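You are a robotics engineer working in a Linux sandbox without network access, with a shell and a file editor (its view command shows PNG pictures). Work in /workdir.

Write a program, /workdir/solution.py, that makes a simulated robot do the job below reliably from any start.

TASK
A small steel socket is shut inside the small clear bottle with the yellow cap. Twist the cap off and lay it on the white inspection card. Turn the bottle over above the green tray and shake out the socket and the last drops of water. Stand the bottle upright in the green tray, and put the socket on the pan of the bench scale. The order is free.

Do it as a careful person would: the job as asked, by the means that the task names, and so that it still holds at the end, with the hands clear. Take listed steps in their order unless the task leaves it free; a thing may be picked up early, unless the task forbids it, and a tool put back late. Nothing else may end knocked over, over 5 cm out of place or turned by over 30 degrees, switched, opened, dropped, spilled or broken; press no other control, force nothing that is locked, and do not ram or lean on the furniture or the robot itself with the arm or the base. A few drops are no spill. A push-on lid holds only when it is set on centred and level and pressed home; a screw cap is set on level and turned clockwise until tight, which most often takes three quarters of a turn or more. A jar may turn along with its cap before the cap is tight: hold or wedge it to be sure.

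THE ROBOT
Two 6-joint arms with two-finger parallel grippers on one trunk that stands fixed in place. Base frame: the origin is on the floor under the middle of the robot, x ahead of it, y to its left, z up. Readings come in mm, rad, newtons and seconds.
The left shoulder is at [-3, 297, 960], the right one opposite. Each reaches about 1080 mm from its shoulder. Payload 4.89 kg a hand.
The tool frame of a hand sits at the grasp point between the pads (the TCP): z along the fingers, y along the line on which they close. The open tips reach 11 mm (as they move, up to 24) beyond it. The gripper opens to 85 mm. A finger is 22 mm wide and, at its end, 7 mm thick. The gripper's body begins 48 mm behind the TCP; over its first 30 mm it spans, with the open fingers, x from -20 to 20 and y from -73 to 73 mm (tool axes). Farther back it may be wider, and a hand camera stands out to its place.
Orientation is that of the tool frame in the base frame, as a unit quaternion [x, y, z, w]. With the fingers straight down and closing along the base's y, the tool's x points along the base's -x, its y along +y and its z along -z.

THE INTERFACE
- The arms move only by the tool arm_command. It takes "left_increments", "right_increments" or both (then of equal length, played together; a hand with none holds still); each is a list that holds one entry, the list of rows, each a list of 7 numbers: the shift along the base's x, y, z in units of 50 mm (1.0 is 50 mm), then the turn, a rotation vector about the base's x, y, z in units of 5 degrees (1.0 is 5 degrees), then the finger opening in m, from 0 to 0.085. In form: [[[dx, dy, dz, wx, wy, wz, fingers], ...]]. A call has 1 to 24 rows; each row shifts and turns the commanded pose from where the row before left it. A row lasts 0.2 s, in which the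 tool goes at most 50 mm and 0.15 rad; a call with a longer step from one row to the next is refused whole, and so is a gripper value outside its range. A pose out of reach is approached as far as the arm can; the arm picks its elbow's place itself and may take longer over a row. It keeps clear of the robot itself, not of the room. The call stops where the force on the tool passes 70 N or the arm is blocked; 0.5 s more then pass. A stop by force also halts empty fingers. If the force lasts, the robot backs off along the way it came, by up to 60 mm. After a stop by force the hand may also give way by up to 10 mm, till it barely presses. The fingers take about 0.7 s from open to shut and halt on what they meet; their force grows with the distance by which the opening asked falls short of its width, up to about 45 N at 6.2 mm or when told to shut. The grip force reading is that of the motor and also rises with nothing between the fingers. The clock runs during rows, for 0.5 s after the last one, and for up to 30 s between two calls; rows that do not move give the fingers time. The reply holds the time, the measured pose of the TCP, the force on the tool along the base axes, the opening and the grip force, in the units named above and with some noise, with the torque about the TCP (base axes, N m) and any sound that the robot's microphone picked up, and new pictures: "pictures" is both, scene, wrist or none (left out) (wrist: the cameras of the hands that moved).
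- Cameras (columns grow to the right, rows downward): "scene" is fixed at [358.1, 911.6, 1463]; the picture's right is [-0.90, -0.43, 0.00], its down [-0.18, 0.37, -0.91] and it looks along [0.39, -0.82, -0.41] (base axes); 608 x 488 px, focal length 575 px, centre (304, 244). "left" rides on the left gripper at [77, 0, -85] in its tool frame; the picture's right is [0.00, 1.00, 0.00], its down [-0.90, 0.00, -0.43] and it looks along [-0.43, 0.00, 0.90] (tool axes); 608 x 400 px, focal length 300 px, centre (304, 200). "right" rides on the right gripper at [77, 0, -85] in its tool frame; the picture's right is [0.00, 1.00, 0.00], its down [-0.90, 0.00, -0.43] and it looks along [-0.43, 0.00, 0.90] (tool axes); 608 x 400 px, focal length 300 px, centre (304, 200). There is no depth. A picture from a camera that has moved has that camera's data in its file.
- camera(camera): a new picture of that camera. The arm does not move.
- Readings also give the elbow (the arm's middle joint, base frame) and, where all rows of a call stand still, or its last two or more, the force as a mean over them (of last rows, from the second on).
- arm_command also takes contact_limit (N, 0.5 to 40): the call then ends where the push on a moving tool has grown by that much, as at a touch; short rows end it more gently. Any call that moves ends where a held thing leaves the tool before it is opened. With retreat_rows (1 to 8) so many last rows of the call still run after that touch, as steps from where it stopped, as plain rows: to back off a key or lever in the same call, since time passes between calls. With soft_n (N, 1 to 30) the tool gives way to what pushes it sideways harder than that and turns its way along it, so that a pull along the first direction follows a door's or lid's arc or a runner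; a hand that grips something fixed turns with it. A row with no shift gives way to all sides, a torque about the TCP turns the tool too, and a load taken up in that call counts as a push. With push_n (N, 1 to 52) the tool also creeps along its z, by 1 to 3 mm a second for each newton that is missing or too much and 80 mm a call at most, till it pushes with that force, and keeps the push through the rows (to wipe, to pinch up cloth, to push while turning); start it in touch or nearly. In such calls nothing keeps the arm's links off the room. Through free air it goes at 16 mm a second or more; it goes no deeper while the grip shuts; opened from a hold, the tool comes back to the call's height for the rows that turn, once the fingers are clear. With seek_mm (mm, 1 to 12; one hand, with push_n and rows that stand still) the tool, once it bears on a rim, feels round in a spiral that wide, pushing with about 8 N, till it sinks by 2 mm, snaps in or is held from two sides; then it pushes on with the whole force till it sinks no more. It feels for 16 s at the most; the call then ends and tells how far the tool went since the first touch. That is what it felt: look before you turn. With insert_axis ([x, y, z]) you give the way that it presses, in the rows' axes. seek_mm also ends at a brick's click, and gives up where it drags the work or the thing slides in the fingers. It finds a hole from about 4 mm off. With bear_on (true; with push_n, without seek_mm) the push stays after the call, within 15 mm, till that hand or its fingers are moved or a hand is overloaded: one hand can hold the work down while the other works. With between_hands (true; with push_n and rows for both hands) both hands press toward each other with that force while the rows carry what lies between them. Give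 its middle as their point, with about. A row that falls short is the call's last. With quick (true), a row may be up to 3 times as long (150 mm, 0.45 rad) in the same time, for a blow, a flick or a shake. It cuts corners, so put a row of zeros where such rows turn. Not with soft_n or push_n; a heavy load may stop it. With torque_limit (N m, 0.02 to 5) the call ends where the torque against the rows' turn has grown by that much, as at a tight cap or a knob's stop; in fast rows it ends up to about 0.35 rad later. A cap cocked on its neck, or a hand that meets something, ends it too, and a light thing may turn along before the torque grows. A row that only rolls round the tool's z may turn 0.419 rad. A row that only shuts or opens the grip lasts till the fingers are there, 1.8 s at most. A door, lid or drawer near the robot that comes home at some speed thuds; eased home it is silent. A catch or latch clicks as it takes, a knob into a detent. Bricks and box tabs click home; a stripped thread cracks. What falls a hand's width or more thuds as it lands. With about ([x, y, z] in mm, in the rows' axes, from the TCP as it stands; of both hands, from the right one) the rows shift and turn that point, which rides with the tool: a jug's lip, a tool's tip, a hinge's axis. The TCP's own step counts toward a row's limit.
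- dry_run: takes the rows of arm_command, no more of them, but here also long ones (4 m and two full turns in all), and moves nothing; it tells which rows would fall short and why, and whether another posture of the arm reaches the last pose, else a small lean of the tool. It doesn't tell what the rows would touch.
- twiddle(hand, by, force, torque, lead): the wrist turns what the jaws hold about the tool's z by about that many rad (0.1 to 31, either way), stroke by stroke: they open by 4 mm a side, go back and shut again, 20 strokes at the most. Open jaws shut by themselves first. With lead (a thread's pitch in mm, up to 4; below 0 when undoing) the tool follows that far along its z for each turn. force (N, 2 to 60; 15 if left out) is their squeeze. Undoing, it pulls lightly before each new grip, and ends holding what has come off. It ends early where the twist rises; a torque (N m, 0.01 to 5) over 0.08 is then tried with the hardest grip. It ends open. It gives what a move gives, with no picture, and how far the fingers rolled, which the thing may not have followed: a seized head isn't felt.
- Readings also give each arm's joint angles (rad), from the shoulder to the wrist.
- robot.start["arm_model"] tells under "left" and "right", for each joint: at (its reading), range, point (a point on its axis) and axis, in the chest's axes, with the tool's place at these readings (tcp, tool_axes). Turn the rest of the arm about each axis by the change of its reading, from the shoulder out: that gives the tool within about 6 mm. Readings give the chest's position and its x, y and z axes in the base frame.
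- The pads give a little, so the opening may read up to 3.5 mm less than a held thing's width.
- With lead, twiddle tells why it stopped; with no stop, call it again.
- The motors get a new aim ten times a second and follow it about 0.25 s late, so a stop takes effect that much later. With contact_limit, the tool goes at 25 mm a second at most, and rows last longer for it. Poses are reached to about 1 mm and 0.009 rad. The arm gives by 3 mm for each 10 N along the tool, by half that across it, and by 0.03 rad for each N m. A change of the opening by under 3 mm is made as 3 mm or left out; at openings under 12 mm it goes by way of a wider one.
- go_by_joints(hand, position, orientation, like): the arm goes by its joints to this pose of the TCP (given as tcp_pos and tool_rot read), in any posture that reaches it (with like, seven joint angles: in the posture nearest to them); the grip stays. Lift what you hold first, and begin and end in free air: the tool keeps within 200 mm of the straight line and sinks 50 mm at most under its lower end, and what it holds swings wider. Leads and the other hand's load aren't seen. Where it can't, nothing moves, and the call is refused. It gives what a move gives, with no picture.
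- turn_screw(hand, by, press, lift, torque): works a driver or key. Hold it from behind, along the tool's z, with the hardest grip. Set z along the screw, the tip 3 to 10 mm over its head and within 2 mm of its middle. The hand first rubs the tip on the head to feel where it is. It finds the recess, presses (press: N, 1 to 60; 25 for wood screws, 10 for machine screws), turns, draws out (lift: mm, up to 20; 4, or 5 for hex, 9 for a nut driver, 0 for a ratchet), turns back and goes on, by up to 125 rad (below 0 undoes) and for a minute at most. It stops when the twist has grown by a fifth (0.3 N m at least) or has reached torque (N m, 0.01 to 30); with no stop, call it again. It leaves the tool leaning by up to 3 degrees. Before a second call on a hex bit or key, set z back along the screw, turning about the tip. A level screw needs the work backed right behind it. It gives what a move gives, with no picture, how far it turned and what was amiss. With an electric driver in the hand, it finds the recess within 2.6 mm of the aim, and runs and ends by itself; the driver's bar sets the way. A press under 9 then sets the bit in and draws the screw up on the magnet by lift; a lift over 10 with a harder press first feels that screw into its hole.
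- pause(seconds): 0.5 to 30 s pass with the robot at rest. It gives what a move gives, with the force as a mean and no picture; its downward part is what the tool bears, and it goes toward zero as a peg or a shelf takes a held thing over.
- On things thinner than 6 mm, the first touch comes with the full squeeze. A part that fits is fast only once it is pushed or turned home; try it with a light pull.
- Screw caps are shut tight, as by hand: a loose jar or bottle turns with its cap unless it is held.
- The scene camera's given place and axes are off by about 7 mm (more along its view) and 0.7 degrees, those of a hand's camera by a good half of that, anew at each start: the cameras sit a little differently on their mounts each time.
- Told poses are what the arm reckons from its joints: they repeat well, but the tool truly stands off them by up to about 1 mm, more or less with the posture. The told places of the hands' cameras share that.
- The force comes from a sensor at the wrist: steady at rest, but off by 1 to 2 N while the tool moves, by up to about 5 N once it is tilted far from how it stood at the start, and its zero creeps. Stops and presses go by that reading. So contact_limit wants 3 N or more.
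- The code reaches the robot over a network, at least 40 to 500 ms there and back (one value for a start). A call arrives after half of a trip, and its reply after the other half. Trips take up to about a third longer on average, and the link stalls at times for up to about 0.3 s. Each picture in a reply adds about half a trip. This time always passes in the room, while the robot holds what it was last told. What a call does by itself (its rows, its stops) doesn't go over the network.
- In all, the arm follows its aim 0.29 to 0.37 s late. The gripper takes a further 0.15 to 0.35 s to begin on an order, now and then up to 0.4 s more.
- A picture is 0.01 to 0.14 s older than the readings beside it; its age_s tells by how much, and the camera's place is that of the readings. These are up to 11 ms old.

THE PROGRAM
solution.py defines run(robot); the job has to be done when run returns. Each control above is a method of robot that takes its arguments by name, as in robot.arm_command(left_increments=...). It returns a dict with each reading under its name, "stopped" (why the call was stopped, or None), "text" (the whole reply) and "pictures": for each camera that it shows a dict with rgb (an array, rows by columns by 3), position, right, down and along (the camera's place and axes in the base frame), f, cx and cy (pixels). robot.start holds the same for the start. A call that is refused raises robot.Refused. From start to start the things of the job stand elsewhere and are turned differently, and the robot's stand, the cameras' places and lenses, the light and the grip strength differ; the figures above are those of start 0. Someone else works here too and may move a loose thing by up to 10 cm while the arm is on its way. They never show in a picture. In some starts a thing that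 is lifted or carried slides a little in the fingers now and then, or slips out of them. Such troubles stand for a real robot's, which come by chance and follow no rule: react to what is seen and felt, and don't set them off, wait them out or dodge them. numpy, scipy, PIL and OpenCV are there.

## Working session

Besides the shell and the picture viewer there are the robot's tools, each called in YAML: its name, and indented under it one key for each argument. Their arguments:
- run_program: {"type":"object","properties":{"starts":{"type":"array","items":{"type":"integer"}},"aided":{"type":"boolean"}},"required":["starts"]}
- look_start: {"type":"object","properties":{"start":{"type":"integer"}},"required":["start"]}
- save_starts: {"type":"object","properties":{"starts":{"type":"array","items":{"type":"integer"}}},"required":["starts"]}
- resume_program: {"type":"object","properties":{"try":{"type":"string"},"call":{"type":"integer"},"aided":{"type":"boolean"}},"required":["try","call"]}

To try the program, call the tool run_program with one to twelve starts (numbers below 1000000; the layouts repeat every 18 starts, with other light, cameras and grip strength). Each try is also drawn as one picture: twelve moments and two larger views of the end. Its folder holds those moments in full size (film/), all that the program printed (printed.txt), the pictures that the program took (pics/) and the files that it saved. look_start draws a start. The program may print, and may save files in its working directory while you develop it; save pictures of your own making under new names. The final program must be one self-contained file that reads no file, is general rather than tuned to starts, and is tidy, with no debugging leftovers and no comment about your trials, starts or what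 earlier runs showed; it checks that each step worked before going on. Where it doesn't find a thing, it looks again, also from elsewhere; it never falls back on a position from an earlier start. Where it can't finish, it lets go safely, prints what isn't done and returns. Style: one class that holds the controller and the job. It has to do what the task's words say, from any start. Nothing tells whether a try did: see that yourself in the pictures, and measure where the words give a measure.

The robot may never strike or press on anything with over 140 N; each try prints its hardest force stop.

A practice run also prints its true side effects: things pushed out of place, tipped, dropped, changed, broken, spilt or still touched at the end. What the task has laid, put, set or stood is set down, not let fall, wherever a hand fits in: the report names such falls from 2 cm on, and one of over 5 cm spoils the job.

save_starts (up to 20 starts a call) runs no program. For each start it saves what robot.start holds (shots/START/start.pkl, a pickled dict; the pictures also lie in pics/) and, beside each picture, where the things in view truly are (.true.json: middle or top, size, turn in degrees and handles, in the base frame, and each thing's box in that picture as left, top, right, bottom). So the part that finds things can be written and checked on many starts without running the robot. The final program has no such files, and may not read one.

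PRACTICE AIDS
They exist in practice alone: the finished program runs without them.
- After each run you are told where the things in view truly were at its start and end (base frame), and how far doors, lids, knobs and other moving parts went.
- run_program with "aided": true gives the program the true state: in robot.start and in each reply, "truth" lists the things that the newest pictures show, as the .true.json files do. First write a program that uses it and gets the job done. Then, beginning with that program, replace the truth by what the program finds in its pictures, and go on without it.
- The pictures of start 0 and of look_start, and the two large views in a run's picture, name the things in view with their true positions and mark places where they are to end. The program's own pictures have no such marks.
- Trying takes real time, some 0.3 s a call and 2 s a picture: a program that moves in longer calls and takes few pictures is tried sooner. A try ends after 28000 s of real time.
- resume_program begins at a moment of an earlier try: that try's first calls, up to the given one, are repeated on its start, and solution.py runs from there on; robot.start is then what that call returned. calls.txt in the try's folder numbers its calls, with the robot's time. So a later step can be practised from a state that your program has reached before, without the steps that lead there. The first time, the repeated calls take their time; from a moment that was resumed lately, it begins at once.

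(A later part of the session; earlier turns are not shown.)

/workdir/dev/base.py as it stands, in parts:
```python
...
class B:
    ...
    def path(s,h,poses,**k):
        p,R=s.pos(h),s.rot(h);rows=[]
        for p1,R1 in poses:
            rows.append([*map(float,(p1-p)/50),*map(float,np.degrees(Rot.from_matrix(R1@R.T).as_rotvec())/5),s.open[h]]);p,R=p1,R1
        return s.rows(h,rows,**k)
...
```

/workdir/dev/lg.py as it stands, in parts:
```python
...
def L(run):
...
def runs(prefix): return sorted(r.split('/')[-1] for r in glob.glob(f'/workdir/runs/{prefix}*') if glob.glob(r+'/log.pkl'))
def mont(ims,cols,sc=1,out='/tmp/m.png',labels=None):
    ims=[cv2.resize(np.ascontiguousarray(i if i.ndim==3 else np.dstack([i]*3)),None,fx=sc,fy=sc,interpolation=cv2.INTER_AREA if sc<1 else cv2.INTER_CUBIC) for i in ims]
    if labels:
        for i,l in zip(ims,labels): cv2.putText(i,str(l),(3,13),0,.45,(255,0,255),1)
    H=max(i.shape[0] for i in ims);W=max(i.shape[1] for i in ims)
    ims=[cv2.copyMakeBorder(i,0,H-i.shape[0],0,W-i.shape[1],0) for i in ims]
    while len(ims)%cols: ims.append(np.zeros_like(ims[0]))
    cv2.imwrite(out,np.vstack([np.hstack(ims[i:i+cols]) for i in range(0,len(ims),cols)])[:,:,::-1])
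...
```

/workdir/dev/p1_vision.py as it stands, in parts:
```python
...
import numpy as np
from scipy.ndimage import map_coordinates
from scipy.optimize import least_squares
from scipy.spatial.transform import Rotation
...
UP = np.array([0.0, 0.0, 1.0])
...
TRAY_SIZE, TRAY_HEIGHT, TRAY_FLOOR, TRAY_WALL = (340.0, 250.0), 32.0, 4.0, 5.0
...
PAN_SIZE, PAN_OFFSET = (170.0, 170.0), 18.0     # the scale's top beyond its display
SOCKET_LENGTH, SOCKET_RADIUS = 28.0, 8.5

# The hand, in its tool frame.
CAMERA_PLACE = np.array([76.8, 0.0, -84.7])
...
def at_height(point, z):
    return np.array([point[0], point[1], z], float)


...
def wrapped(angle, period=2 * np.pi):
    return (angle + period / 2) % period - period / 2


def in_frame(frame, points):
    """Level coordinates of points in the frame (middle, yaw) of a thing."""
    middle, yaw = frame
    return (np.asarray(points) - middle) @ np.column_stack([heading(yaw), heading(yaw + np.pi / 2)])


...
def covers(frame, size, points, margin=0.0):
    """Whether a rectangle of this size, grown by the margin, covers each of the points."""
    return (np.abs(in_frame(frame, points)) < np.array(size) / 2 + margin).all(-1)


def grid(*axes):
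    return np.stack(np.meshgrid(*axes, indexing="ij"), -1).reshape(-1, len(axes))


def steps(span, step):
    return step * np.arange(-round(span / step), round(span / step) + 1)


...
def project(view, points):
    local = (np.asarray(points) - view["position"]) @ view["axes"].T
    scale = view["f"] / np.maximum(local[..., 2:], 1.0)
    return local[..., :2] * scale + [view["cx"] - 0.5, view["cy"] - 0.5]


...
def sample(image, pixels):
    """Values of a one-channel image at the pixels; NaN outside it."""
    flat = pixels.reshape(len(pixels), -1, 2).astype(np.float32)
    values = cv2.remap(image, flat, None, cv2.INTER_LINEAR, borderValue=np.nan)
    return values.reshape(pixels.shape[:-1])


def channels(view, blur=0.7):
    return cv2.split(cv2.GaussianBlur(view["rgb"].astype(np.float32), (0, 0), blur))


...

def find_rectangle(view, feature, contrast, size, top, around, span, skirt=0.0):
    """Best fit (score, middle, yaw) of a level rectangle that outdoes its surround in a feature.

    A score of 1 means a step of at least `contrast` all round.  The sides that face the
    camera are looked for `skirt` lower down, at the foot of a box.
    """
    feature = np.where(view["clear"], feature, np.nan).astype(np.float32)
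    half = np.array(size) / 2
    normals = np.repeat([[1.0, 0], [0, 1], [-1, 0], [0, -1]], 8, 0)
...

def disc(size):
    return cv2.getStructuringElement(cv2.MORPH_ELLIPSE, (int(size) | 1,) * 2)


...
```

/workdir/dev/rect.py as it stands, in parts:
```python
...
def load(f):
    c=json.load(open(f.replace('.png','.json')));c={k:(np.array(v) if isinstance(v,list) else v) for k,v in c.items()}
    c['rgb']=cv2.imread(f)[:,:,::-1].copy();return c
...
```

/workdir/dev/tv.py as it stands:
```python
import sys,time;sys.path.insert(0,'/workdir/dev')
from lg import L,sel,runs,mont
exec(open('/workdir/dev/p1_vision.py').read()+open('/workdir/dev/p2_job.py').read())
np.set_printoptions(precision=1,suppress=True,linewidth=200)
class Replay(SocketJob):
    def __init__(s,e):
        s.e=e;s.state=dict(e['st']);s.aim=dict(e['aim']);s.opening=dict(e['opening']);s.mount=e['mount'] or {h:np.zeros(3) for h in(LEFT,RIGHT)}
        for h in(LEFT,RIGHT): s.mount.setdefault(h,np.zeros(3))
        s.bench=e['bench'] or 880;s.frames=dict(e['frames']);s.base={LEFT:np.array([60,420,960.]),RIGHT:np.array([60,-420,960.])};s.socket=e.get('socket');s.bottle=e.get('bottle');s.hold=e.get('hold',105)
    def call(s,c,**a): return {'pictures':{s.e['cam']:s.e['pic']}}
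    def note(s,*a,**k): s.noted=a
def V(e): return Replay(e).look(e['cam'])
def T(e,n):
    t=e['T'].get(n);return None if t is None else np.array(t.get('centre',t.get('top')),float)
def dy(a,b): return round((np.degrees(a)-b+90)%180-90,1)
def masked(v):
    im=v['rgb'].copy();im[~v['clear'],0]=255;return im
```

View /tmp/m.png

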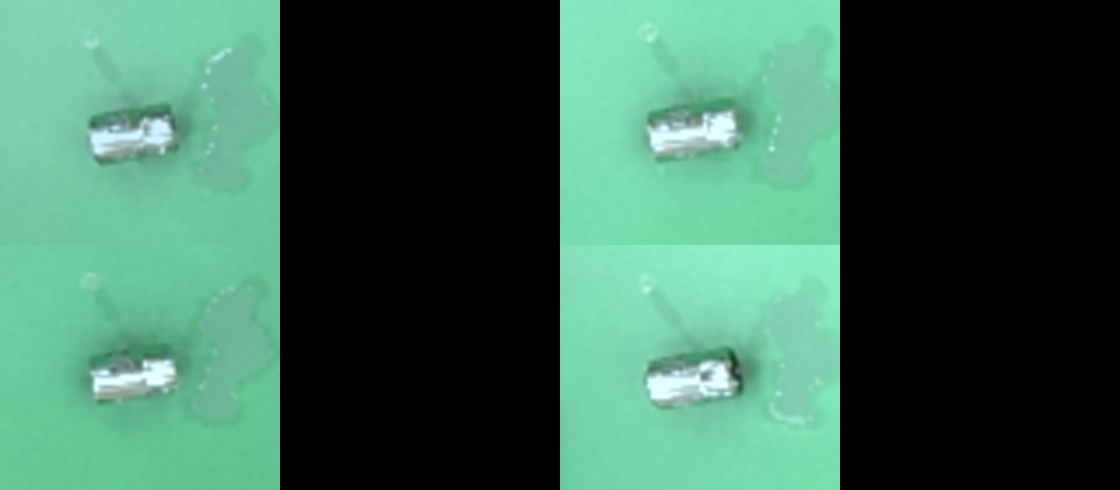

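```bash
cd /workdir/dev; cat > mkset.py <<'E'
# collects all views with the socket out of the bottle into /tmp/sock.pkl
from tv import *
import pickle,sys
S=[]
for r in [r for p in sys.argv[1:] for r in runs(p)]:
  seen=set()
  for i,e in enumerate(L(r)):
    if e['cam']=='scene' or e['tag'].startswith(('see_hold','bottle_stands','start','survey')) or 'tray' not in e['frames']: continue
    s=T(e,'10 mm socket')
    if s is None or s[2]>915: continue
    key=(e['cam'],*np.round(e['pic']['position']/15).tolist(),*s.tolist())
    if key in seen: continue
    seen.add(key);e['i']=i;S.append(e)
pickle.dump(S,open('/tmp/sock.pkl','wb'));print(len(S))
E
python3 mkset.py 011 012 021 022; cat > /tmp/a.py <<'E'
import sys;sys.path.insert(0,'/workdir/dev')
from tv import *
import pickle
S=pickle.load(open('/tmp/sock.pkl','rb'));done=set()
for e in S:
    s=T(e,'10 mm socket');v=V(e)
    if s[2]>902 or not covers(e['frames']['tray'],TRAY_SIZE,s,-25) or (e['run'],e['cam']) in done or e['cam']!='left': continue
    c=s+UP*(14 if s[2]>896 else 5);p=project(v,c);pm=v['f']/np.linalg.norm(c-v['position'])
    if not(20<p[0]<588 and 20<p[1]<380) or not v['clear'][int(p[1]),int(p[0])]: continue
    done.add((e['run'],e['cam']))
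    Y,X=np.indices(v['clear'].shape);d=np.hypot(X-p[0],Y-p[1])/pm
    rgb=np.dstack(channels(v,.6));core=rgb[d<6];sur=rgb[(d>20)&(d<30)]
    f=lambda x:np.percentile(np.log((x[:,1]+10)/(x[:,0]+10)),[50,75]).round(2);h=lambda x:np.percentile(np.log((x[:,1]+10)/(x[:,2]+10)),[50,75]).round(2)
    print(e['run'],'S' if s[2]>896 else 'L',np.median(core,0).round(),'g/r',*f(core),'g/b',*h(core),'| tray',np.median(sur,0).round(),f(sur)[0],h(sur)[0])
E
python3 /tmp/a.py
```

```text
342
011_start4 L [164. 162. 129.] g/r -0.01 0.25 g/b 0.21 0.38 | tray [ 99. 173. 113.] 0.51 0.4
011_start6 L [233. 225. 209.] g/r -0.0 0.0 g/b 0.07 0.12 | tray [129. 215. 154.] 0.48 0.32
012_start10 L [163. 159. 141.] g/r -0.01 0.02 g/b 0.1 0.13 | tray [111. 190. 139.] 0.49 0.29
012_start12 L [217. 197. 175.] g/r -0.04 -0.02 g/b 0.11 0.2 | tray [128. 194. 134.] 0.39 0.35
012_start15 L [164. 146. 116.] g/r -0.08 -0.06 g/b 0.21 0.27 | tray [111. 169. 113.] 0.39 0.37
012_start16 L [165. 152. 123.] g/r -0.08 -0.03 g/b 0.19 0.21 | tray [111. 182. 122.] 0.46 0.37
012_start17 L [192. 171. 139.] g/r -0.08 -0.03 g/b 0.2 0.25 | tray [123. 193. 132.] 0.44 0.37
012_start18 L [201. 171. 140.] g/r -0.15 -0.15 g/b 0.19 0.19 | tray [199. 170. 140.] -0.14 0.18
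012_start19 L [211. 184. 159.] g/r -0.12 -0.1 g/b 0.13 0.18 | tray [119. 172. 117.] 0.33 0.35
012_start20 S [195. 198. 183.] g/r 0.02 0.03 g/b 0.06 0.08 | tray [116. 195. 135.] 0.48 0.35
022_start10 L [197. 198. 193.] g/r 0.0 0.0 g/b 0.03 0.04 | tray [116. 164. 137.] 0.34 0.19
022_start14 L [185. 172. 158.] g/r -0.05 -0.04 g/b 0.09 0.15 | tray [109. 156. 113.] 0.33 0.29
022_start18 S [201. 180. 159.] g/r -0.1 -0.1 g/b 0.11 0.12 | tray [118. 174. 115.] 0.36 0.38
022_start21 L [185. 172. 155.] g/r -0.06 -0.02 g/b 0.09 0.2 | tray [118. 168. 115.] 0.32 0.35
022_start23 L [191. 171. 139.] g/r -0.08 -0.02 g/b 0.19 0.25 | tray [152. 204. 154.] 0.29 0.27
022_start24 L [173. 167. 152.] g/r -0.03 -0.01 g/b 0.09 0.19 | tray [102. 158. 110.] 0.41 0.35
022_start25 L [238. 221. 208.] g/r -0.05 -0.03 g/b 0.06 0.09 | tray [128. 181. 133.] 0.33 0.29
022_start26 L [169. 157. 128.] g/r -0.05 -0.04 g/b 0.18 0.21 | tray [110. 178. 122.] 0.44 0.35
022_start27 S [254. 254. 254.] g/r -0.0 0.0 g/b 0.0 0.0 | tray [151. 212. 160.] 0.32 0.26
022_start7 L [219. 217. 204.] g/r -0.02 -0.01 g/b 0.06 0.1 | tray [128. 179. 132.] 0.32 0.29
022_start8 L [166. 193. 199.] g/r 0.16 0.18 g/b -0.03 0.01 | tray [114. 198. 162.] 0.51 0.18
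```

```bash
cd /workdir/dev; cat > /tmp/a.py <<'E'
import sys;sys.path.insert(0,'/workdir/dev')
from tv import *
E=L('022_start8');ims=[];lab=[]
for i,e in enumerate(E):
    if e['cam']=='left' and (i<6 or i in(30,66,70,72,73)): ims.append(e['pic']['rgb']);lab.append(f"{i} {e['tag']}")
E=L('022_start10')
k=[i for i,e in enumerate(E) if e['tag'].startswith('lookouts') and e['bottle'] is not None][:2]
ims+=[E[i]['pic']['rgb'] for i in k];lab+=['10','10']
mont(ims[:9],3,sc=.6,labels=lab)
E
python3 /tmp/a.py
```

```text
(no output)
```

View /tmp/m.png

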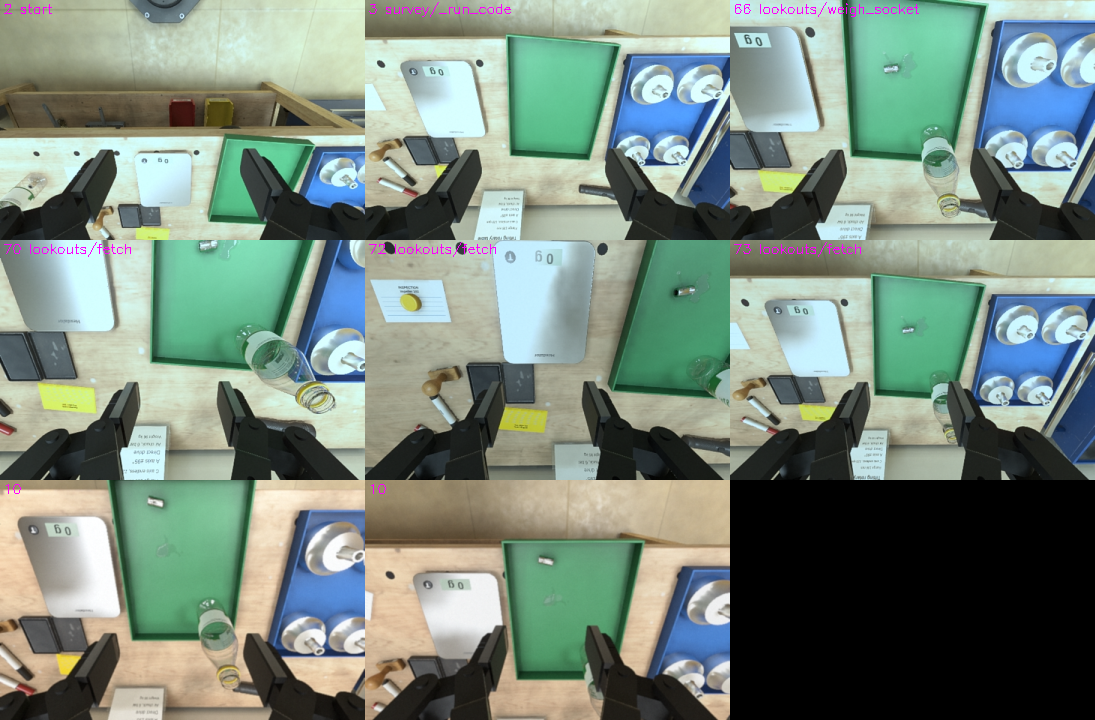

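```bash
cd /workdir/dev; cat > /tmp/a.py <<'E'
import sys;sys.path.insert(0,'/workdir/dev')
from tv import *
import pickle
P={}
for r in runs('006')+runs('011')+runs('012')+runs('017')+runs('022'):
    raw=pickle.load(open(f'/workdir/runs/{r}/log.pkl','rb'))
    for e in raw:
        if e['tag'].startswith('survey') and (r.split('start')[1],e['cam']) not in P:
            P[r.split('start')[1],e['cam']]=dict(e['pic'],rgb=cv2.imdecode(e['pic']['rgb'],1))
pickle.dump(P,open('/tmp/surv.pkl','wb'))
def wood(p):
    rgb=cv2.blur(p['rgb'],(5,5))[::3,::3].reshape(-1,3).astype(float)
    rgb=rgb[(rgb.min(1)>80)&(rgb.max(1)<245)]
    c=np.log(rgb[:,[0,2]]/rgb[:,1:2]);w=rgb[:,1]**3
    H,a,b=np.histogram2d(*c.T,bins=100,range=[[-.5,.5]]*2,weights=w);H=cv2.GaussianBlur(H,(0,0),2)
    i,j=np.unravel_index(H.argmax(),H.shape);m=np.array([a[i],b[j]])+.005
    near=np.linalg.norm(c-m,axis=1)<.04
    return m,near.mean(),np.median(rgb[near],0)
for s in sorted({k[0] for k in P},key=int):
    print(s,*[f"{c} {wood(P[s,c])[0].round(2).tolist()} {wood(P[s,c])[1]:.2f} {wood(P[s,c])[2].round()}" for c in('left','right') if (s,c) in P])
E
python3 /tmp/a.py
```

```text
1 left [0.12, -0.21] 0.18 [217. 193. 156.] right [0.17, -0.22] 0.54 [220. 185. 147.]
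2 left [0.08, -0.18] 0.30 [221. 202. 167.] right [0.2, -0.22] 0.55 [221. 180. 143.]
3 left [0.1, -0.2] 0.22 [220. 197. 160.] right [0.17, -0.21] 0.47 [225. 188. 150.]
4 left [0.1, -0.22] 0.23 [214. 192. 152.] right [0.06, -0.14] 0.45 [185. 175. 151.]
5 left [0.17, -0.28] 0.23 [219. 185. 141.] right [0.18, -0.24] 0.36 [221. 185. 144.]
6 left [0.09, -0.18] 0.17 [218. 198. 164.] right [0.2, -0.24] 0.51 [226. 185. 145.]
7 left [0.14, -0.24] 0.33 [208. 183. 144.] right [0.15, -0.24] 0.42 [222. 192. 152.]
8 left [-0.06, -0.1] 0.34 [199. 212. 189.] right [0.12, -0.21] 0.44 [209. 180. 144.]
9 left [-0.46, -0.42] 0.10 [135. 215. 140.] right [0.19, -0.26] 0.54 [222. 182. 141.]
10 left [0.12, -0.18] 0.27 [218. 193. 159.] right [0.12, -0.21] 0.55 [222. 195. 157.]
11 left [0.14, -0.24] 0.35 [210. 185. 145.] right [0.18, -0.28] 0.46 [223. 183. 138.]
12 left [0.16, -0.24] 0.27 [223. 192. 152.] right [0.14, -0.22] 0.52 [235. 206. 164.]
13 left [0.16, -0.22] 0.17 [213. 182. 145.] right [0.19, -0.24] 0.51 [223. 183. 144.]
14 left [0.15, -0.22] 0.31 [208. 182. 147.] right [0.22, -0.26] 0.53 [223. 176. 135.]
15 left [0.19, -0.26] 0.33 [212. 175. 133.] right [0.19, -0.22] 0.40 [229. 189. 151.]
16 left [0.12, -0.21] 0.28 [220. 194. 155.] right [0.08, -0.18] 0.43 [191. 177. 149.]
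17 left [0.17, -0.2] 0.15 [218. 184. 149.] right [0.21, -0.26] 0.49 [196. 157. 119.]
18 left [0.24, -0.29] 0.23 [219. 170. 128.] right [0.19, -0.24] 0.53 [204. 167. 129.]
19 left [0.21, -0.26] 0.14 [223. 180. 139.] right [0.12, -0.2] 0.43 [214. 190. 155.]
20 left [0.08, -0.2] 0.23 [214. 199. 161.] right [0.12, -0.22] 0.38 [209. 185. 147.]
21 left [0.2, -0.24] 0.23 [212. 174. 137.] right [0.17, -0.2] 0.53 [212. 179. 146.]
22 left [0.12, -0.24] 0.27 [222. 196. 154.] right [0.1, -0.24] 0.43 [214. 193. 152.]
23 left [0.15, -0.21] 0.24 [231. 199. 159.] right [0.15, -0.21] 0.43 [192. 164. 131.]
24 left [0.14, -0.22] 0.31 [194. 169. 135.] right [0.24, -0.3] 0.37 [228. 180. 132.]
25 left [0.19, -0.2] 0.14 [221. 183. 148.] right [0.12, -0.18] 0.46 [213. 186. 155.]
26 left [0.12, -0.22] 0.31 [217. 196. 157.] right [0.12, -0.21] 0.46 [218. 193. 156.]
27 left [0.14, -0.2] 0.21 [210. 183. 151.] right [0.14, -0.2] 0.54 [216. 186. 151.]
```

```bash
cd /workdir; awk '/^9[0-9] /{f=1} f' runs/022_start10/log.txt | grep -v "truth 10 mm socket.*tilt [0-9][0-9]\|note tray" | cut -c1-130 | sed -n 1,48p; echo ...; awk '/note stood/{f=1} f' runs/022_start10/log.txt | cut -c1-130 | sed -n 1,75p
```

```text
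90 176.8 carry_bottle/empty_bottle left [ 671.9  137.2 1006.4] w 58.8 F [0.0, -1.1, 0.0]  
      [36] truth water bottle [ 676.  138. 1006.] yaw -13.0 tilt 103
   note hold 105.87 0.56 -1.28
92 179.1 carry_bottle/empty_bottle left [ 671.9  149.4 1006.6] w 58.8 F [-0.2, -0.8, 0.0]  
      [37] truth water bottle [ 676.  150. 1006.] yaw -29.0 tilt 120
   note hold 104.26 0.56 -0.22
94 181.8 carry_bottle/empty_bottle left [ 671.6  169.6 1012.9] w 58.8 F [0.2, -1.2, 0.3]  
      [38] truth water bottle [ 676.  170. 1012.] yaw -39.0 tilt 137
   note hold 104.26 0.57 -0.21
96 184.6 carry_bottle/empty_bottle left [ 671.4  196.3 1028. ] w 58.8 F [0.0, -1.4, 0.4]  
      [39] truth water bottle [ 676.  196. 1027.] yaw -45.0 tilt 155
   note hold 104.25 0.65 -0.21
98 187.5 carry_bottle/empty_bottle left [ 671.6  227.2 1032.9] w 58.8 F [-0.3, -1.4, 0.3]  
      [40] truth water bottle [ 676.  227. 1032.] yaw -47.0 tilt 172
   note hold 104.26 0.68 -0.22
100 191.2 empty_bottle/_run_code left [ 673.2  225.9 1042. ] w 57.6 F [1.0, -1.3, 21.7]  
101 192.4 empty_bottle/_run_code left [ 673.   226.5 1042.1] w 57.6 F [0.8, -2.2, 21.0]  
102 193.5 carry_bottle/carry_over_tray left [ 673.4  226.4 1042.3] w 57.6 F [0.2, -1.2, 3.1] stopped in row 1 (left hand): the for
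103 194.7 carry_bottle/carry_over_tray left [ 673.3  226.4 1042.3] w 57.6 F [-0.1, -0.6, 2.7]  
      [41] truth water bottle [662. 234. 991.] yaw -46.0 tilt 170
   note hold 55.79 0.8 3.44
105 196.8 rise/carry_bottle left [ 673.4  226.8 1074.3] w 57.6 F [0.5, -0.8, -0.3]  
106 197.9 carry_bottle/carry_over_tray left [ 674.8  226.6 1079.6] w 57.6 F [0.0, -1.4, -0.1]  
      [42] truth water bottle [ 663.  234. 1028.] yaw -46.0 tilt 170
   note hold 55.84 0.82 3.44
108 200.7 carry_bottle/carry_over_tray left [ 674.9  195.3 1070.4] w 57.6 F [0.3, -0.2, -0.1]  
      [43] truth water bottle [ 662.  217. 1024.] yaw -44.0 tilt 154
   note hold 55.9 0.81 3.65
110 203.6 carry_bottle/carry_over_tray left [ 674.8  168.8 1047.1] w 57.6 F [0.2, -0.8, 0.6]  
      [44] truth water bottle [ 662.  203. 1009.] yaw -39.0 tilt 137
   note hold 55.8 0.76 3.44
112 206.8 carry_bottle/carry_over_tray left [ 673.6  148.3 1013.7] w 57.6 F [0.0, -1.1, 0.6]  
      [45] truth water bottle [661. 192. 988.] yaw -30.0 tilt 120
   note hold 55.84 0.79 3.44
114 209.0 carry_bottle/carry_over_tray left [ 673.6  136.3 1006.1] w 57.6 F [-0.3, -1.4, 0.8]  
      [46] truth water bottle [661. 186. 994.] yaw -17.0 tilt 103
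   note hold 55.72 0.79 4.51
116 211.2 carry_bottle/carry_over_tray left [ 674.   134.  1006.1] w 57.6 F [0.1, -0.5, 0.1]  
      [47] truth water bottle [ 662.  185. 1010.] yaw 0.0 tilt 86
   note hold 55.79 0.7 3.43
118 213.4 carry_bottle/carry_over_tray left [ 673.7  140.7 1006.3] w 57.6 F [-0.4, -0.7, -0.2]  
      [48] truth water bottle [ 661.  188. 1025.] yaw 16.0 tilt 69
   note hold 55.71 0.77 4.51
120 215.7 carry_bottle/carry_over_tray left [ 672.9  157.  1016.7] w 57.6 F [-0.1, -0.7, 0.0]  
      [49] truth water bottle [ 661.  197. 1048.] yaw 29.0 tilt 52
   note hold 55.41 0.77 4.29
122 218.6 carry_bottle/carry_over_tray left [ 673.2  180.  1030.7] w 57.6 F [0.1, -1.0, 0.0]  
      [50] truth water bottle [ 661.  209. 1073.] yaw 38.0 tilt 34
...
   note stood [-0.7  1.2 58. ] 0.0
201 333.4 grip/release_bottle left [828.1 334.5 942.1] w 85.2 F [0.2, -0.7, 0.8]  
202 335.0 rise/release_bottle left [827.4 334.4 985.4] w 85.2 F [0.1, -1.4, -0.2]  
203 336.8 release_bottle/stand_bottle left [737.1 334.3 985.7] w 85.2 F [0.6, -0.9, 0.2]  
      [86] truth water bottle [812. 334. 990.] yaw 45.0 tilt 0
   note standing 1.13 [810.6 334.8 885.8]
205 340.5 hover/weigh_socket right [ 599.2 -339.4 1279.7] w 55.9 F [0.6, -0.1, -0.7]  
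206 343.3 weigh_socket/_run_code left [ 560.2  334.4 1249.5] w 85.2 F [-0.2, -0.9, 0.0]  
207 347.6 turn_wrist/weigh_socket left [ 560.2  300.2 1270.1] w 85.2 F [-0.5, -0.4, -0.3]  
208 349.5 hover/lookouts left [ 687.5  268.8 1180.7] w 85.2 F [-0.4, -0.4, 0.3]  
   note tray 0.83 [713.4 270.3 913. ] 0.01
210 352.2 grip/fetch left [ 687.3  268.8 1180.9] w 56.4 F [-0.1, -0.2, -0.3]  
211 353.8 hover/lookouts left [ 586.9  223.4 1150.4] w 56.4 F [-0.5, -0.1, -0.4]  
213 358.0 hover/pick_up left [ 586.5  222.9 1158.2] w 56.4 F [-0.2, -0.5, -0.8]  
   note seen [587.  221.3 885. ] 1.35 28.0 17.0
215 360.6 hover/pick_up left [ 586.3  221.5 1007.8] w 56.4 F [0.0, -0.5, 0.3]  
   note seen [587.9 222.2 885. ] 1.34 28.0 17.0
217 362.6 hover/pick_up left [586.9 222.  958.3] w 56.4 F [0.0, -0.7, 0.1]  
   note seen [587.7 222.7 885. ] 1.33 28.0 17.0
219 365.2 grip/pick_up left [586.8 222.1 958.4] w 37.2 F [-0.1, -0.1, 0.4]  
220 366.2 pick_up/fetch left [586.6 223.  944.8] w 37.2 F [-0.4, -0.5, 0.2]  
221 371.8 pick_up/fetch left [587.1 223.  915.4] w 37.2 F [-0.1, 0.1, 0.3]  
222 373.2 pick_up/fetch left [587.2 223.2 912.2] w 37.2 F [-0.2, -0.3, -0.1]  
   note tips [0. 0. 0.] 37.0 -1.0
224 374.6 pick_up/fetch left [587.2 223.2 912.3] w 37.2 F [-0.1, -0.2, 0.0]  
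225 376.6 grip/pick_up left [587.2 223.2 912.2] w 17.3 F [-0.4, 0.1, 0.1]  
226 378.2 rise/fetch left [587.2 223.  956.7] w 11.5 F [0.0, -0.1, -0.9]  
227 378.9 hover/carry_round_bottle left [588.7 221.6 957.2] w 0.0 F [-0.2, 0.0, -0.4] stopped in row 1 (left hand): the held thing
228 380.1 hover/carry_round_bottle left [588.6 221.6 957. ] w 0.0 F [-0.6, 0.3, -0.6]  
229 381.1 hover/weigh_socket right [ 599.2 -339.1 1279.8] w 55.9 F [0.0, 0.1, -0.6]  
230 383.4 rise/lookouts left [ 588.3  221.  1149.7] w 0.0 F [-0.7, -0.5, -0.9]  
231 386.4 hover/lookouts left [ 683.   270.4 1180.4] w 0.0 F [-0.8, -0.5, -0.4]  
      [93] truth 10 mm socket [572. 168. 892.] yaw 37.0 tilt 90
   note tray 0.76 [711.4 270.6 913. ] 0.01
233 389.2 grip/fetch left [ 682.8  270.2 1180.5] w 56.4 F [-0.7, -0.2, -0.7]  
234 390.8 hover/lookouts left [ 588.1  221.2 1150.4] w 56.4 F [-0.1, -0.1, -0.1]  
236 392.9 hover/pick_up left [ 572.2  168.  1163.5] w 56.4 F [-0.3, -0.3, -0.8]  
   note seen [571.9 168.6 885. ] 2.21 28.0 17.0
238 395.6 hover/pick_up left [ 571.4  168.2 1013.8] w 56.4 F [-0.3, -0.3, -0.2]  
   note seen [572.6 168.9 885. ] 2.22 28.0 17.0
240 397.6 hover/pick_up left [572.7 168.8 964. ] w 56.4 F [-0.3, -0.4, -0.1]  
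   note seen [573.  168.7 885. ] 2.24 28.0 17.0
242 400.5 grip/pick_up left [572.6 168.8 964.1] w 0.0 F [-0.1, -0.6, 0.1]  
243 401.5 pick_up/fetch left [573.  168.9 949.7] w 0.0 F [-0.8, -0.3, 0.2]  
244 407.0 pick_up/fetch left [573.3 168.8 925.1] w 0.0 F [-0.3, -0.1, 0.5] stopped in row 24 (left hand): the force on the tool ch
   note tips [0.3 0.1 7.1] 0.0 -1.0
246 409.9 pick_up/fetch left [594.5 153.2 925. ] w 0.0 F [-0.8, 0.5, -0.2]  
247 411.1 pick_up/fetch left [594.7 153.2 974.8] w 0.0 F [-0.1, -0.4, -0.6]  
248 412.9 grip/pick_up left [594.5 153.2 974.9] w 56.4 F [-0.3, -0.3, -0.4]  
249 415.1 rise/lookouts left [ 594.1  153.2 1149.2] w 56.4 F [-0.3, -0.3, -0.3]  
250 416.3 hover/lookouts left [ 630.9  198.5 1150.8] w 56.4 F [-0.4, -0.5, -0.2]  
      [99] truth green finished parts tray [719. 264. 896.] yaw 1.0 tilt 0
      [99] truth 10 mm socket [577. 160. 892.] yaw 38.0 tilt 90
252 418.2 hover/pick_up left [ 576.7  160.5 1163.8] w 56.4 F [0.2, 0.3, -0.6]  
   note seen [577.3 160.8 885. ] 2.22 28.0 17.0
254 420.9 hover/pick_up left [ 576.8  160.7 1013.5] w 56.4 F [-0.3, -0.3, 0.0]  
   note seen [577.6 159.1 885. ] 2.13 28.0 17.0
256 423.0 hover/pick_up left [576.7 160.8 964.1] w 56.4 F [0.0, -0.4, 0.0]  
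   note seen [578.4 159.  885. ] 2.15 28.0 17.0
258 425.8 grip/pick_up left [577.  160.8 963.9] w 0.0 F [-0.5, -0.5, -0.1]  
259 426.8 pick_up/fetch left [577.6 160.  950.1] w 0.0 F [0.4, 0.1, 0.0]  
260 432.1 pick_up/fetch left [577.8 160.3 925.1] w 0.0 F [-0.3, -0.4, 0.6] stopped in row 23 (left hand): the force on the tool ch
   note tips [-0.5 -0.8  7.1] 0.0 -1.0
262 435.2 pick_up/fetch left [569.7 186.6 925.1] w 0.0 F [0.2, -1.0, -0.1]  
263 436.4 pick_up/fetch left [569.5 186.7 974.9] w 0.0 F [-0.4, -0.1, -0.8]  
264 438.2 grip/pick_up left [569.5 186.5 975. ] w 55.9 F [-0.4, 0.0, -0.4]  
265 440.3 rise/lookouts left [ 569.6  186.  1149.8] w 55.9 F [-0.1, -0.2, -1.0]  
266 442.1 hover/lookouts left [ 629.9  340.1 1151.2] w 55.9 F [-0.7, -0.3, -0.4]  
      [104] truth 10 mm socket [574. 161. 892.] yaw 38.0 tilt 90
268 445.0 hover/pick_up left [ 574.6  161.1 1163.8] w 55.9 F [-0.1, 0.5, -0.4]  
   note seen [574.5 161.8 885. ] 2.18 28.0 17.0
270 447.4 hover/pick_up left [ 573.9  162.  1013.9] w 55.9 F [-0.2, 0.3, -0.1]  
   note seen [575.2 160.4 885. ] 2.13 28.0 17.0
272 449.5 hover/pick_up left [574.5 160.6 964.1] w 55.9 F [0.1, 0.3, 0.4]  
   note seen [575.7 161.8 885. ] 2.23 28.0 17.0
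```

```bash
cd /workdir/dev; cat > /tmp/a.py <<'E'
import sys;sys.path.insert(0,'/workdir/dev')
from tv import *
ims=[]
for r in runs('011')+runs('012')+runs('021')+runs('022'):
    E=L(r);first=None;fits=[]
    for k,e in enumerate(E):
        s=T(e,'10 mm socket');t=e['T'].get('green finished parts tray')
        if t is None: continue
        fr=(np.array(t['centre'],float),wrapped(np.radians(t['yaw']),np.pi))
        if s is not None and s[2]<902 and s[1]>100 and first is None: first=(in_frame(fr,s),'S' if s[2]>896 else 'L')
        if r.startswith('022') and k+1<len(E) and e['cam']=='left' and e['tag'] in('lookouts/weigh_socket','lookouts/search') and 'tray' in E[k+1]['frames'] and len(fits)<2:
            f=E[k+1]['frames']['tray'];fits.append((f[0]-fr[0])[:2])
        if e['tag']=='tips' and r in('022_start21','022_start10','022_start26') and len(ims)<6 and (r!='022_start10' or len(ims)<2): ims.append(e['pic']['rgb'][100:400,100:508])
    print(r,*(first or ''),*fits)
mont(ims,3,sc=1)
E
python3 /tmp/a.py; grep -A3 -B9 "tips" ../runs/022_start21/log.txt | cut -c1-150 | head -32
```

```text
011_start4 [-10.5  61.2] L
011_start6 [-27.  -2.] L
012_start10 [  4. 110.] L
012_start12 [-55.5 -18. ] L
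012_start13 [-84.   84.1] L
012_start14 [-1.1 83.1] L
012_start15 [-96.1  -5.3] L
012_start16 [-12.  36.] L
012_start17 [16.9 77.4] L
012_start18 [ 13. 101.] L
012_start19 [-50.  -34.1] L
012_start20 [-51.  33.] S
012_start7 [50.4 25. ] L
012_start8
021_start10 [-32.  79.] L
021_start13 [-109.4  -76.9] L
021_start14 [-45.6 -15.4] S
021_start18 [-18. -10.] S
021_start21 [-35.8  22.8] L
021_start23 [-78.4  66.3] L
021_start24 [-37.  12.] L
021_start25 [-9.2 48.5] L
021_start26 [-78.6 -31. ] L
021_start27 [-41. -25.] L
021_start7 [-103.3  102.4] S
021_start8 [-137.    74.3] L
022_start10 [-131.  -48.] L [-0.5  1.2] [-4.6  1.3]
022_start13 [-147.9   22.9] L [ 0.6 -5.2] [-2.4 -3.4]
022_start14 [-76.7 -17.3] L [-1.5 -0.4] [-4.2 -0.3]
022_start18 [-55.  80.] S [ 0.8 -3.9] [-3.5 -2.3]
022_start21 [-146.4   65.9] L [-3.   0.7] [-5.7  0.5]
022_start23 [-109.8   79.2] L [ 0.4 -1.4] [-2.9 -1. ]
022_start24 [-33.   1.] L [6.  2.4] [4.  2.3]
022_start25 [-76.7   7.4] L [1.3 1.2] [0.9 0.7]
022_start26 [-67.4 104.5] L [1.9 0.5] [1.2 1.5]
022_start27 [-106.   51.] S [ 3.9 -0.8] [ 0.2 -1.2]
022_start7 [-119.3   29.8] L [3.5 2.6] [1.2 2.3]
022_start8 [-45.  -36.1] L [ 2.1 -4.3] [ 0.2 -3. ]
176 347.7 hover/pick_up left [ 598.1  362.5 1007.5] w 56.4 F [0.3, 0.7, 0.0]  
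   note seen [592.4 359.  884.1] 2.12 28.0 17.0
178 350.4 hover/pick_up left [599.2 362.5 958. ] w 56.4 F [0.3, 0.9, 0.0]  
   note seen [592.9 359.1 884.1] 2.13 28.0 17.0
180 355.2 hover/pick_up left [596.9 352.1 957.9] w 56.4 F [0.3, 0.4, -0.2]  
   note seen [593.  359.6 884.1] 2.13 28.0 17.0
182 358.3 grip/pick_up left [596.9 352.2 957.9] w 25.1 F [0.4, 0.4, -0.4]  
183 359.6 pick_up/fetch left [596.9 352.9 943.8] w 25.1 F [0.7, 0.3, -0.2]  
184 363.3 pick_up/fetch left [596.7 352.7 929.9] w 25.1 F [0.8, 0.2, 0.4] stopped in row 14 (left hand): the force on the tool changed by as much as w
   note tips [-0.5 -0.1 18.8] 25.0 -1.0
186 365.4 pick_up/fetch left [596.8 352.8 979.6] w 25.1 F [0.7, 0.2, -1.0]  
187 367.4 grip/pick_up left [596.6 352.7 979.9] w 56.4 F [0.8, 0.2, -0.7]  
188 369.9 rise/lookouts left [ 596.5  352.6 1149.8] w 56.4 F [0.9, 0.1, -0.5]  
--
   note seen [592.8 359.2 884.1] 2.13 28.0 17.0
197 386.9 hover/pick_up left [596.6 352.7 957.1] w 56.4 F [0.7, 1.0, -0.4]  
   note seen [592.8 359.2 884.1] 2.13 28.0 17.0
199 392.0 hover/pick_up left [599.  364.5 957.3] w 56.4 F [0.3, 0.1, -0.2]  
   note seen [592.6 358.8 884.1] 2.1 28.0 17.0
201 394.7 grip/pick_up left [599.  364.5 957.3] w 40.3 F [0.1, -0.2, -0.4]  
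202 396.0 pick_up/fetch left [599.3 364.3 942.8] w 40.3 F [0.7, 0.5, -0.1]  
203 401.9 pick_up/fetch left [599.5 364.4 914.5] w 40.3 F [0.6, 0.7, 0.4]  
204 403.5 pick_up/fetch left [599.4 363.9 910.7] w 40.3 F [0.9, 0.6, 0.1]  
   note tips [0. 0. 0.] 40.0 -1.0
206 405.4 pick_up/fetch left [599.4 363.9 910.7] w 40.3 F [0.8, 0.7, 0.2]  
207 407.2 grip/pick_up left [599.4 363.9 910.8] w 27.9 F [0.9, 0.6, 0.2]  
208 409.2 rise/fetch left [599.1 364.1 955.2] w 27.9 F [0.5, 0.7, -1.2]  
```

View /tmp/m.png

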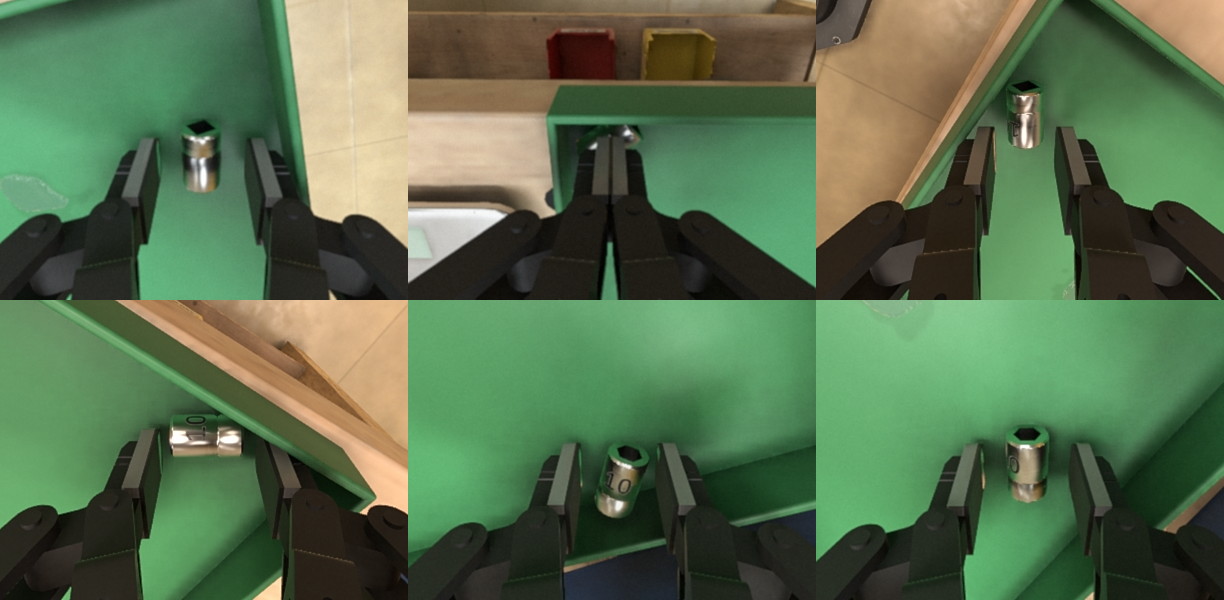

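```bash
cd /workdir/dev; python3 - <<'E'
s=open('p1_vision.py').read()
s=s.replace("from scipy.ndimage import map_coordinates\n","")
s=s.replace('''SOCKET_LENGTH, SOCKET_RADIUS = 28.0, 8.5
''','''SOCKET_LENGTH, SOCKET_RADIUS = 28.0, 8.5
WOOD = np.array([1.15, 1.0, 0.80])              # the bench top's hue through a true camera
''')
s=s.replace('''def channels(view, blur=0.7):''','''def white_balance(picture):
    """The gains that give the bench top, which fills much of the picture, its true hue."""
    rgb = cv2.blur(picture["rgb"], (5, 5)).reshape(-1, 3) + 1.0
    gains = WOOD * rgb[:, 1:2] / rgb
    red, _, blue = np.log(gains).T
    wooden = (np.abs(red + blue) < 0.2) & (np.abs(red - blue) < 0.6) & (rgb.max(1) < 250)
    wooden &= rgb[:, 1] > np.median(rgb[:, 1])
    return np.median(gains[wooden], 0) if wooden.any() else np.ones(3)


def channels(view, blur=0.7):''')
old=s[s.index('def find_rectangle'):s.index('def disc(')]
new='''def fit_rectangle(view, feature, contrast, size, skirt, frame, span, sweep, gap):
    """Best fit (score, frame) of a level rectangle that outdoes its surround in a feature.

    It is looked for within `span` and `sweep` of the given frame (middle of its top, yaw),
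    in steps of `gap`.  A score of 1 means a step of at least `contrast` all round.  The
    sides that face the camera are looked for `skirt` lower down, at the foot of a box.
    """
    feature = np.where(view["clear"], feature, np.nan).astype(np.float32)
    normals = np.repeat([[1.0, 0], [0, 1], [-1, 0], [0, -1]], 12, 0)
    outline = (normals + np.tile(np.linspace(-0.85, 0.85, 12), 4)[:, None] * normals[:, ::-1]) * size / 2
    shifts, turns = grid(steps(span, gap), steps(span, gap)), steps(sweep, gap / 100)
    scores = np.empty((len(turns), len(shifts)))
    for row, turn in enumerate(turns):
        spin = Rotation.from_rotvec((frame[1] + turn) * UP).as_matrix()[:2, :2]
        edge, out = frame[0][:2] + shifts[:, None] + outline @ spin.T, normals @ spin.T
        facing = ((view["position"][:2] - edge) * out).sum(-1, keepdims=True) > 0
        inner, outer = (sample(feature, project(view, np.concatenate(
            [edge + side * (gap + 1.5) * out, frame[0][2] - skirt * facing], -1))) for side in (-1, 1))
        evidence = np.tanh(2 * (inner - outer) / contrast)
        seen = np.isfinite(evidence).sum(1)
        scores[row] = np.nansum(evidence, 1) / (0.6 * seen + 0.4 * len(outline))
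    rows, columns = np.nonzero(scores > scores.max() - 0.02 * (gap < 4))
    return scores.max(), (frame[0] + at_height(shifts[columns].mean(0), 0), frame[1] + turns[rows].mean())


'''
open('p1_new_try.py','w').write(s.replace(old,new))
open('p1_vision.py','w').write(s)
E
cat > /tmp/a.py <<'E'
import sys;sys.path.insert(0,'/workdir/dev')
from tv import *
import pickle
P=pickle.load(open('/tmp/surv.pkl','rb'))
def wood(p):
    rgb=cv2.blur(p['rgb'],(5,5))[::3,::3].reshape(-1,3).astype(float)
    rgb=rgb[(rgb.min(1)>80)&(rgb.max(1)<245)]
    c=np.log(rgb[:,[0,2]]/rgb[:,1:2]);w=rgb[:,1]**3*(c.sum(1)>-.4)
    H,a,b=np.histogram2d(*c.T,bins=100,range=[[-.5,.5]]*2,weights=w);H=cv2.GaussianBlur(H,(0,0),2)
    i,j=np.unravel_index(H.argmax(),H.shape);return np.array([a[i],b[j]])+.005
D=np.array([np.log(white_balance(p))[[0,2]]+wood(p) for p in P.values()])
print(D.mean(0).round(3).tolist(),D.std(0).round(3).tolist(),D.min(0).round(3).tolist(),D.max(0).round(3).tolist(),white_balance(P['8','left']).round(2).tolist())
E
python3 /tmp/a.py
```

```text
[0.158, -0.244] [0.028, 0.032] [0.103, -0.361] [0.233, -0.199] [1.23, 1.0, 0.89]
```

```bash
cd /workdir/dev; rm p1_new_try.py; cat > /tmp/a.py <<'E'
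import sys;sys.path.insert(0,'/workdir/dev')
from tv import *
import pickle
P=pickle.load(open('/tmp/surv.pkl','rb'))
for pw,sg in((3,2),(2,3),(1,3),(0,3)):
  R=[];G=[]
  for k,p in P.items():
    rgb=cv2.blur(p['rgb'],(5,5)).reshape(-1,3)+1.;rgb=rgb[(rgb.max(1)<250)&(rgb[:,1]>100)]
    g=np.log(WOOD*rgb[:,1:2]/rgb)[:,::2]
    H,a,b=np.histogram2d(*g.T,bins=80,range=[[-.4,.4]]*2,weights=rgb[:,1]**pw*(abs(g.sum(1))<.25));H=cv2.GaussianBlur(H,(0,0),sg)
    i,j=np.unravel_index(H.argmax(),H.shape);I,J=np.indices(H.shape);pk=(H==cv2.dilate(H,np.ones((5,5))))&(np.hypot(I-i,J-j)>6)
    R.append((round(float(H[pk].max()/H.max()),2),k,(I[pk][H[pk].argmax()]-i).item(),(J[pk][H[pk].argmax()]-j).item()));G.append((a[i],b[j]))
  if pw==3: G0=np.array(G)
  print(pw,sg,sorted(R)[-4:],np.abs(np.array(G)-G0).max(0).round(2).tolist())
E
python3 /tmp/a.py
```

```text
3 2 [(0.77, ('15', 'right'), 6, -3), (0.84, ('24', 'right'), 6, -4), (0.87, ('13', 'left'), 11, -17), (0.89, ('20', 'right'), 6, -2)] [0.0, 0.0]
2 3 [(0.55, ('9', 'left'), 5, -12), (0.57, ('6', 'left'), 7, -12), (0.58, ('19', 'left'), 7, -11), (0.66, ('13', 'left'), 12, -17)] [0.02, 0.01]
1 3 [(0.55, ('19', 'left'), 7, -11), (0.55, ('6', 'left'), 6, -11), (0.57, ('9', 'left'), 5, -11), (0.59, ('13', 'left'), 12, -17)] [0.05, 0.02]
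0 3 [(0.44, ('17', 'left'), 11, -17), (0.52, ('13', 'left'), 13, -18), (0.52, ('19', 'left'), 7, -11), (0.54, ('6', 'left'), 6, -11)] [0.05, 0.02]
```

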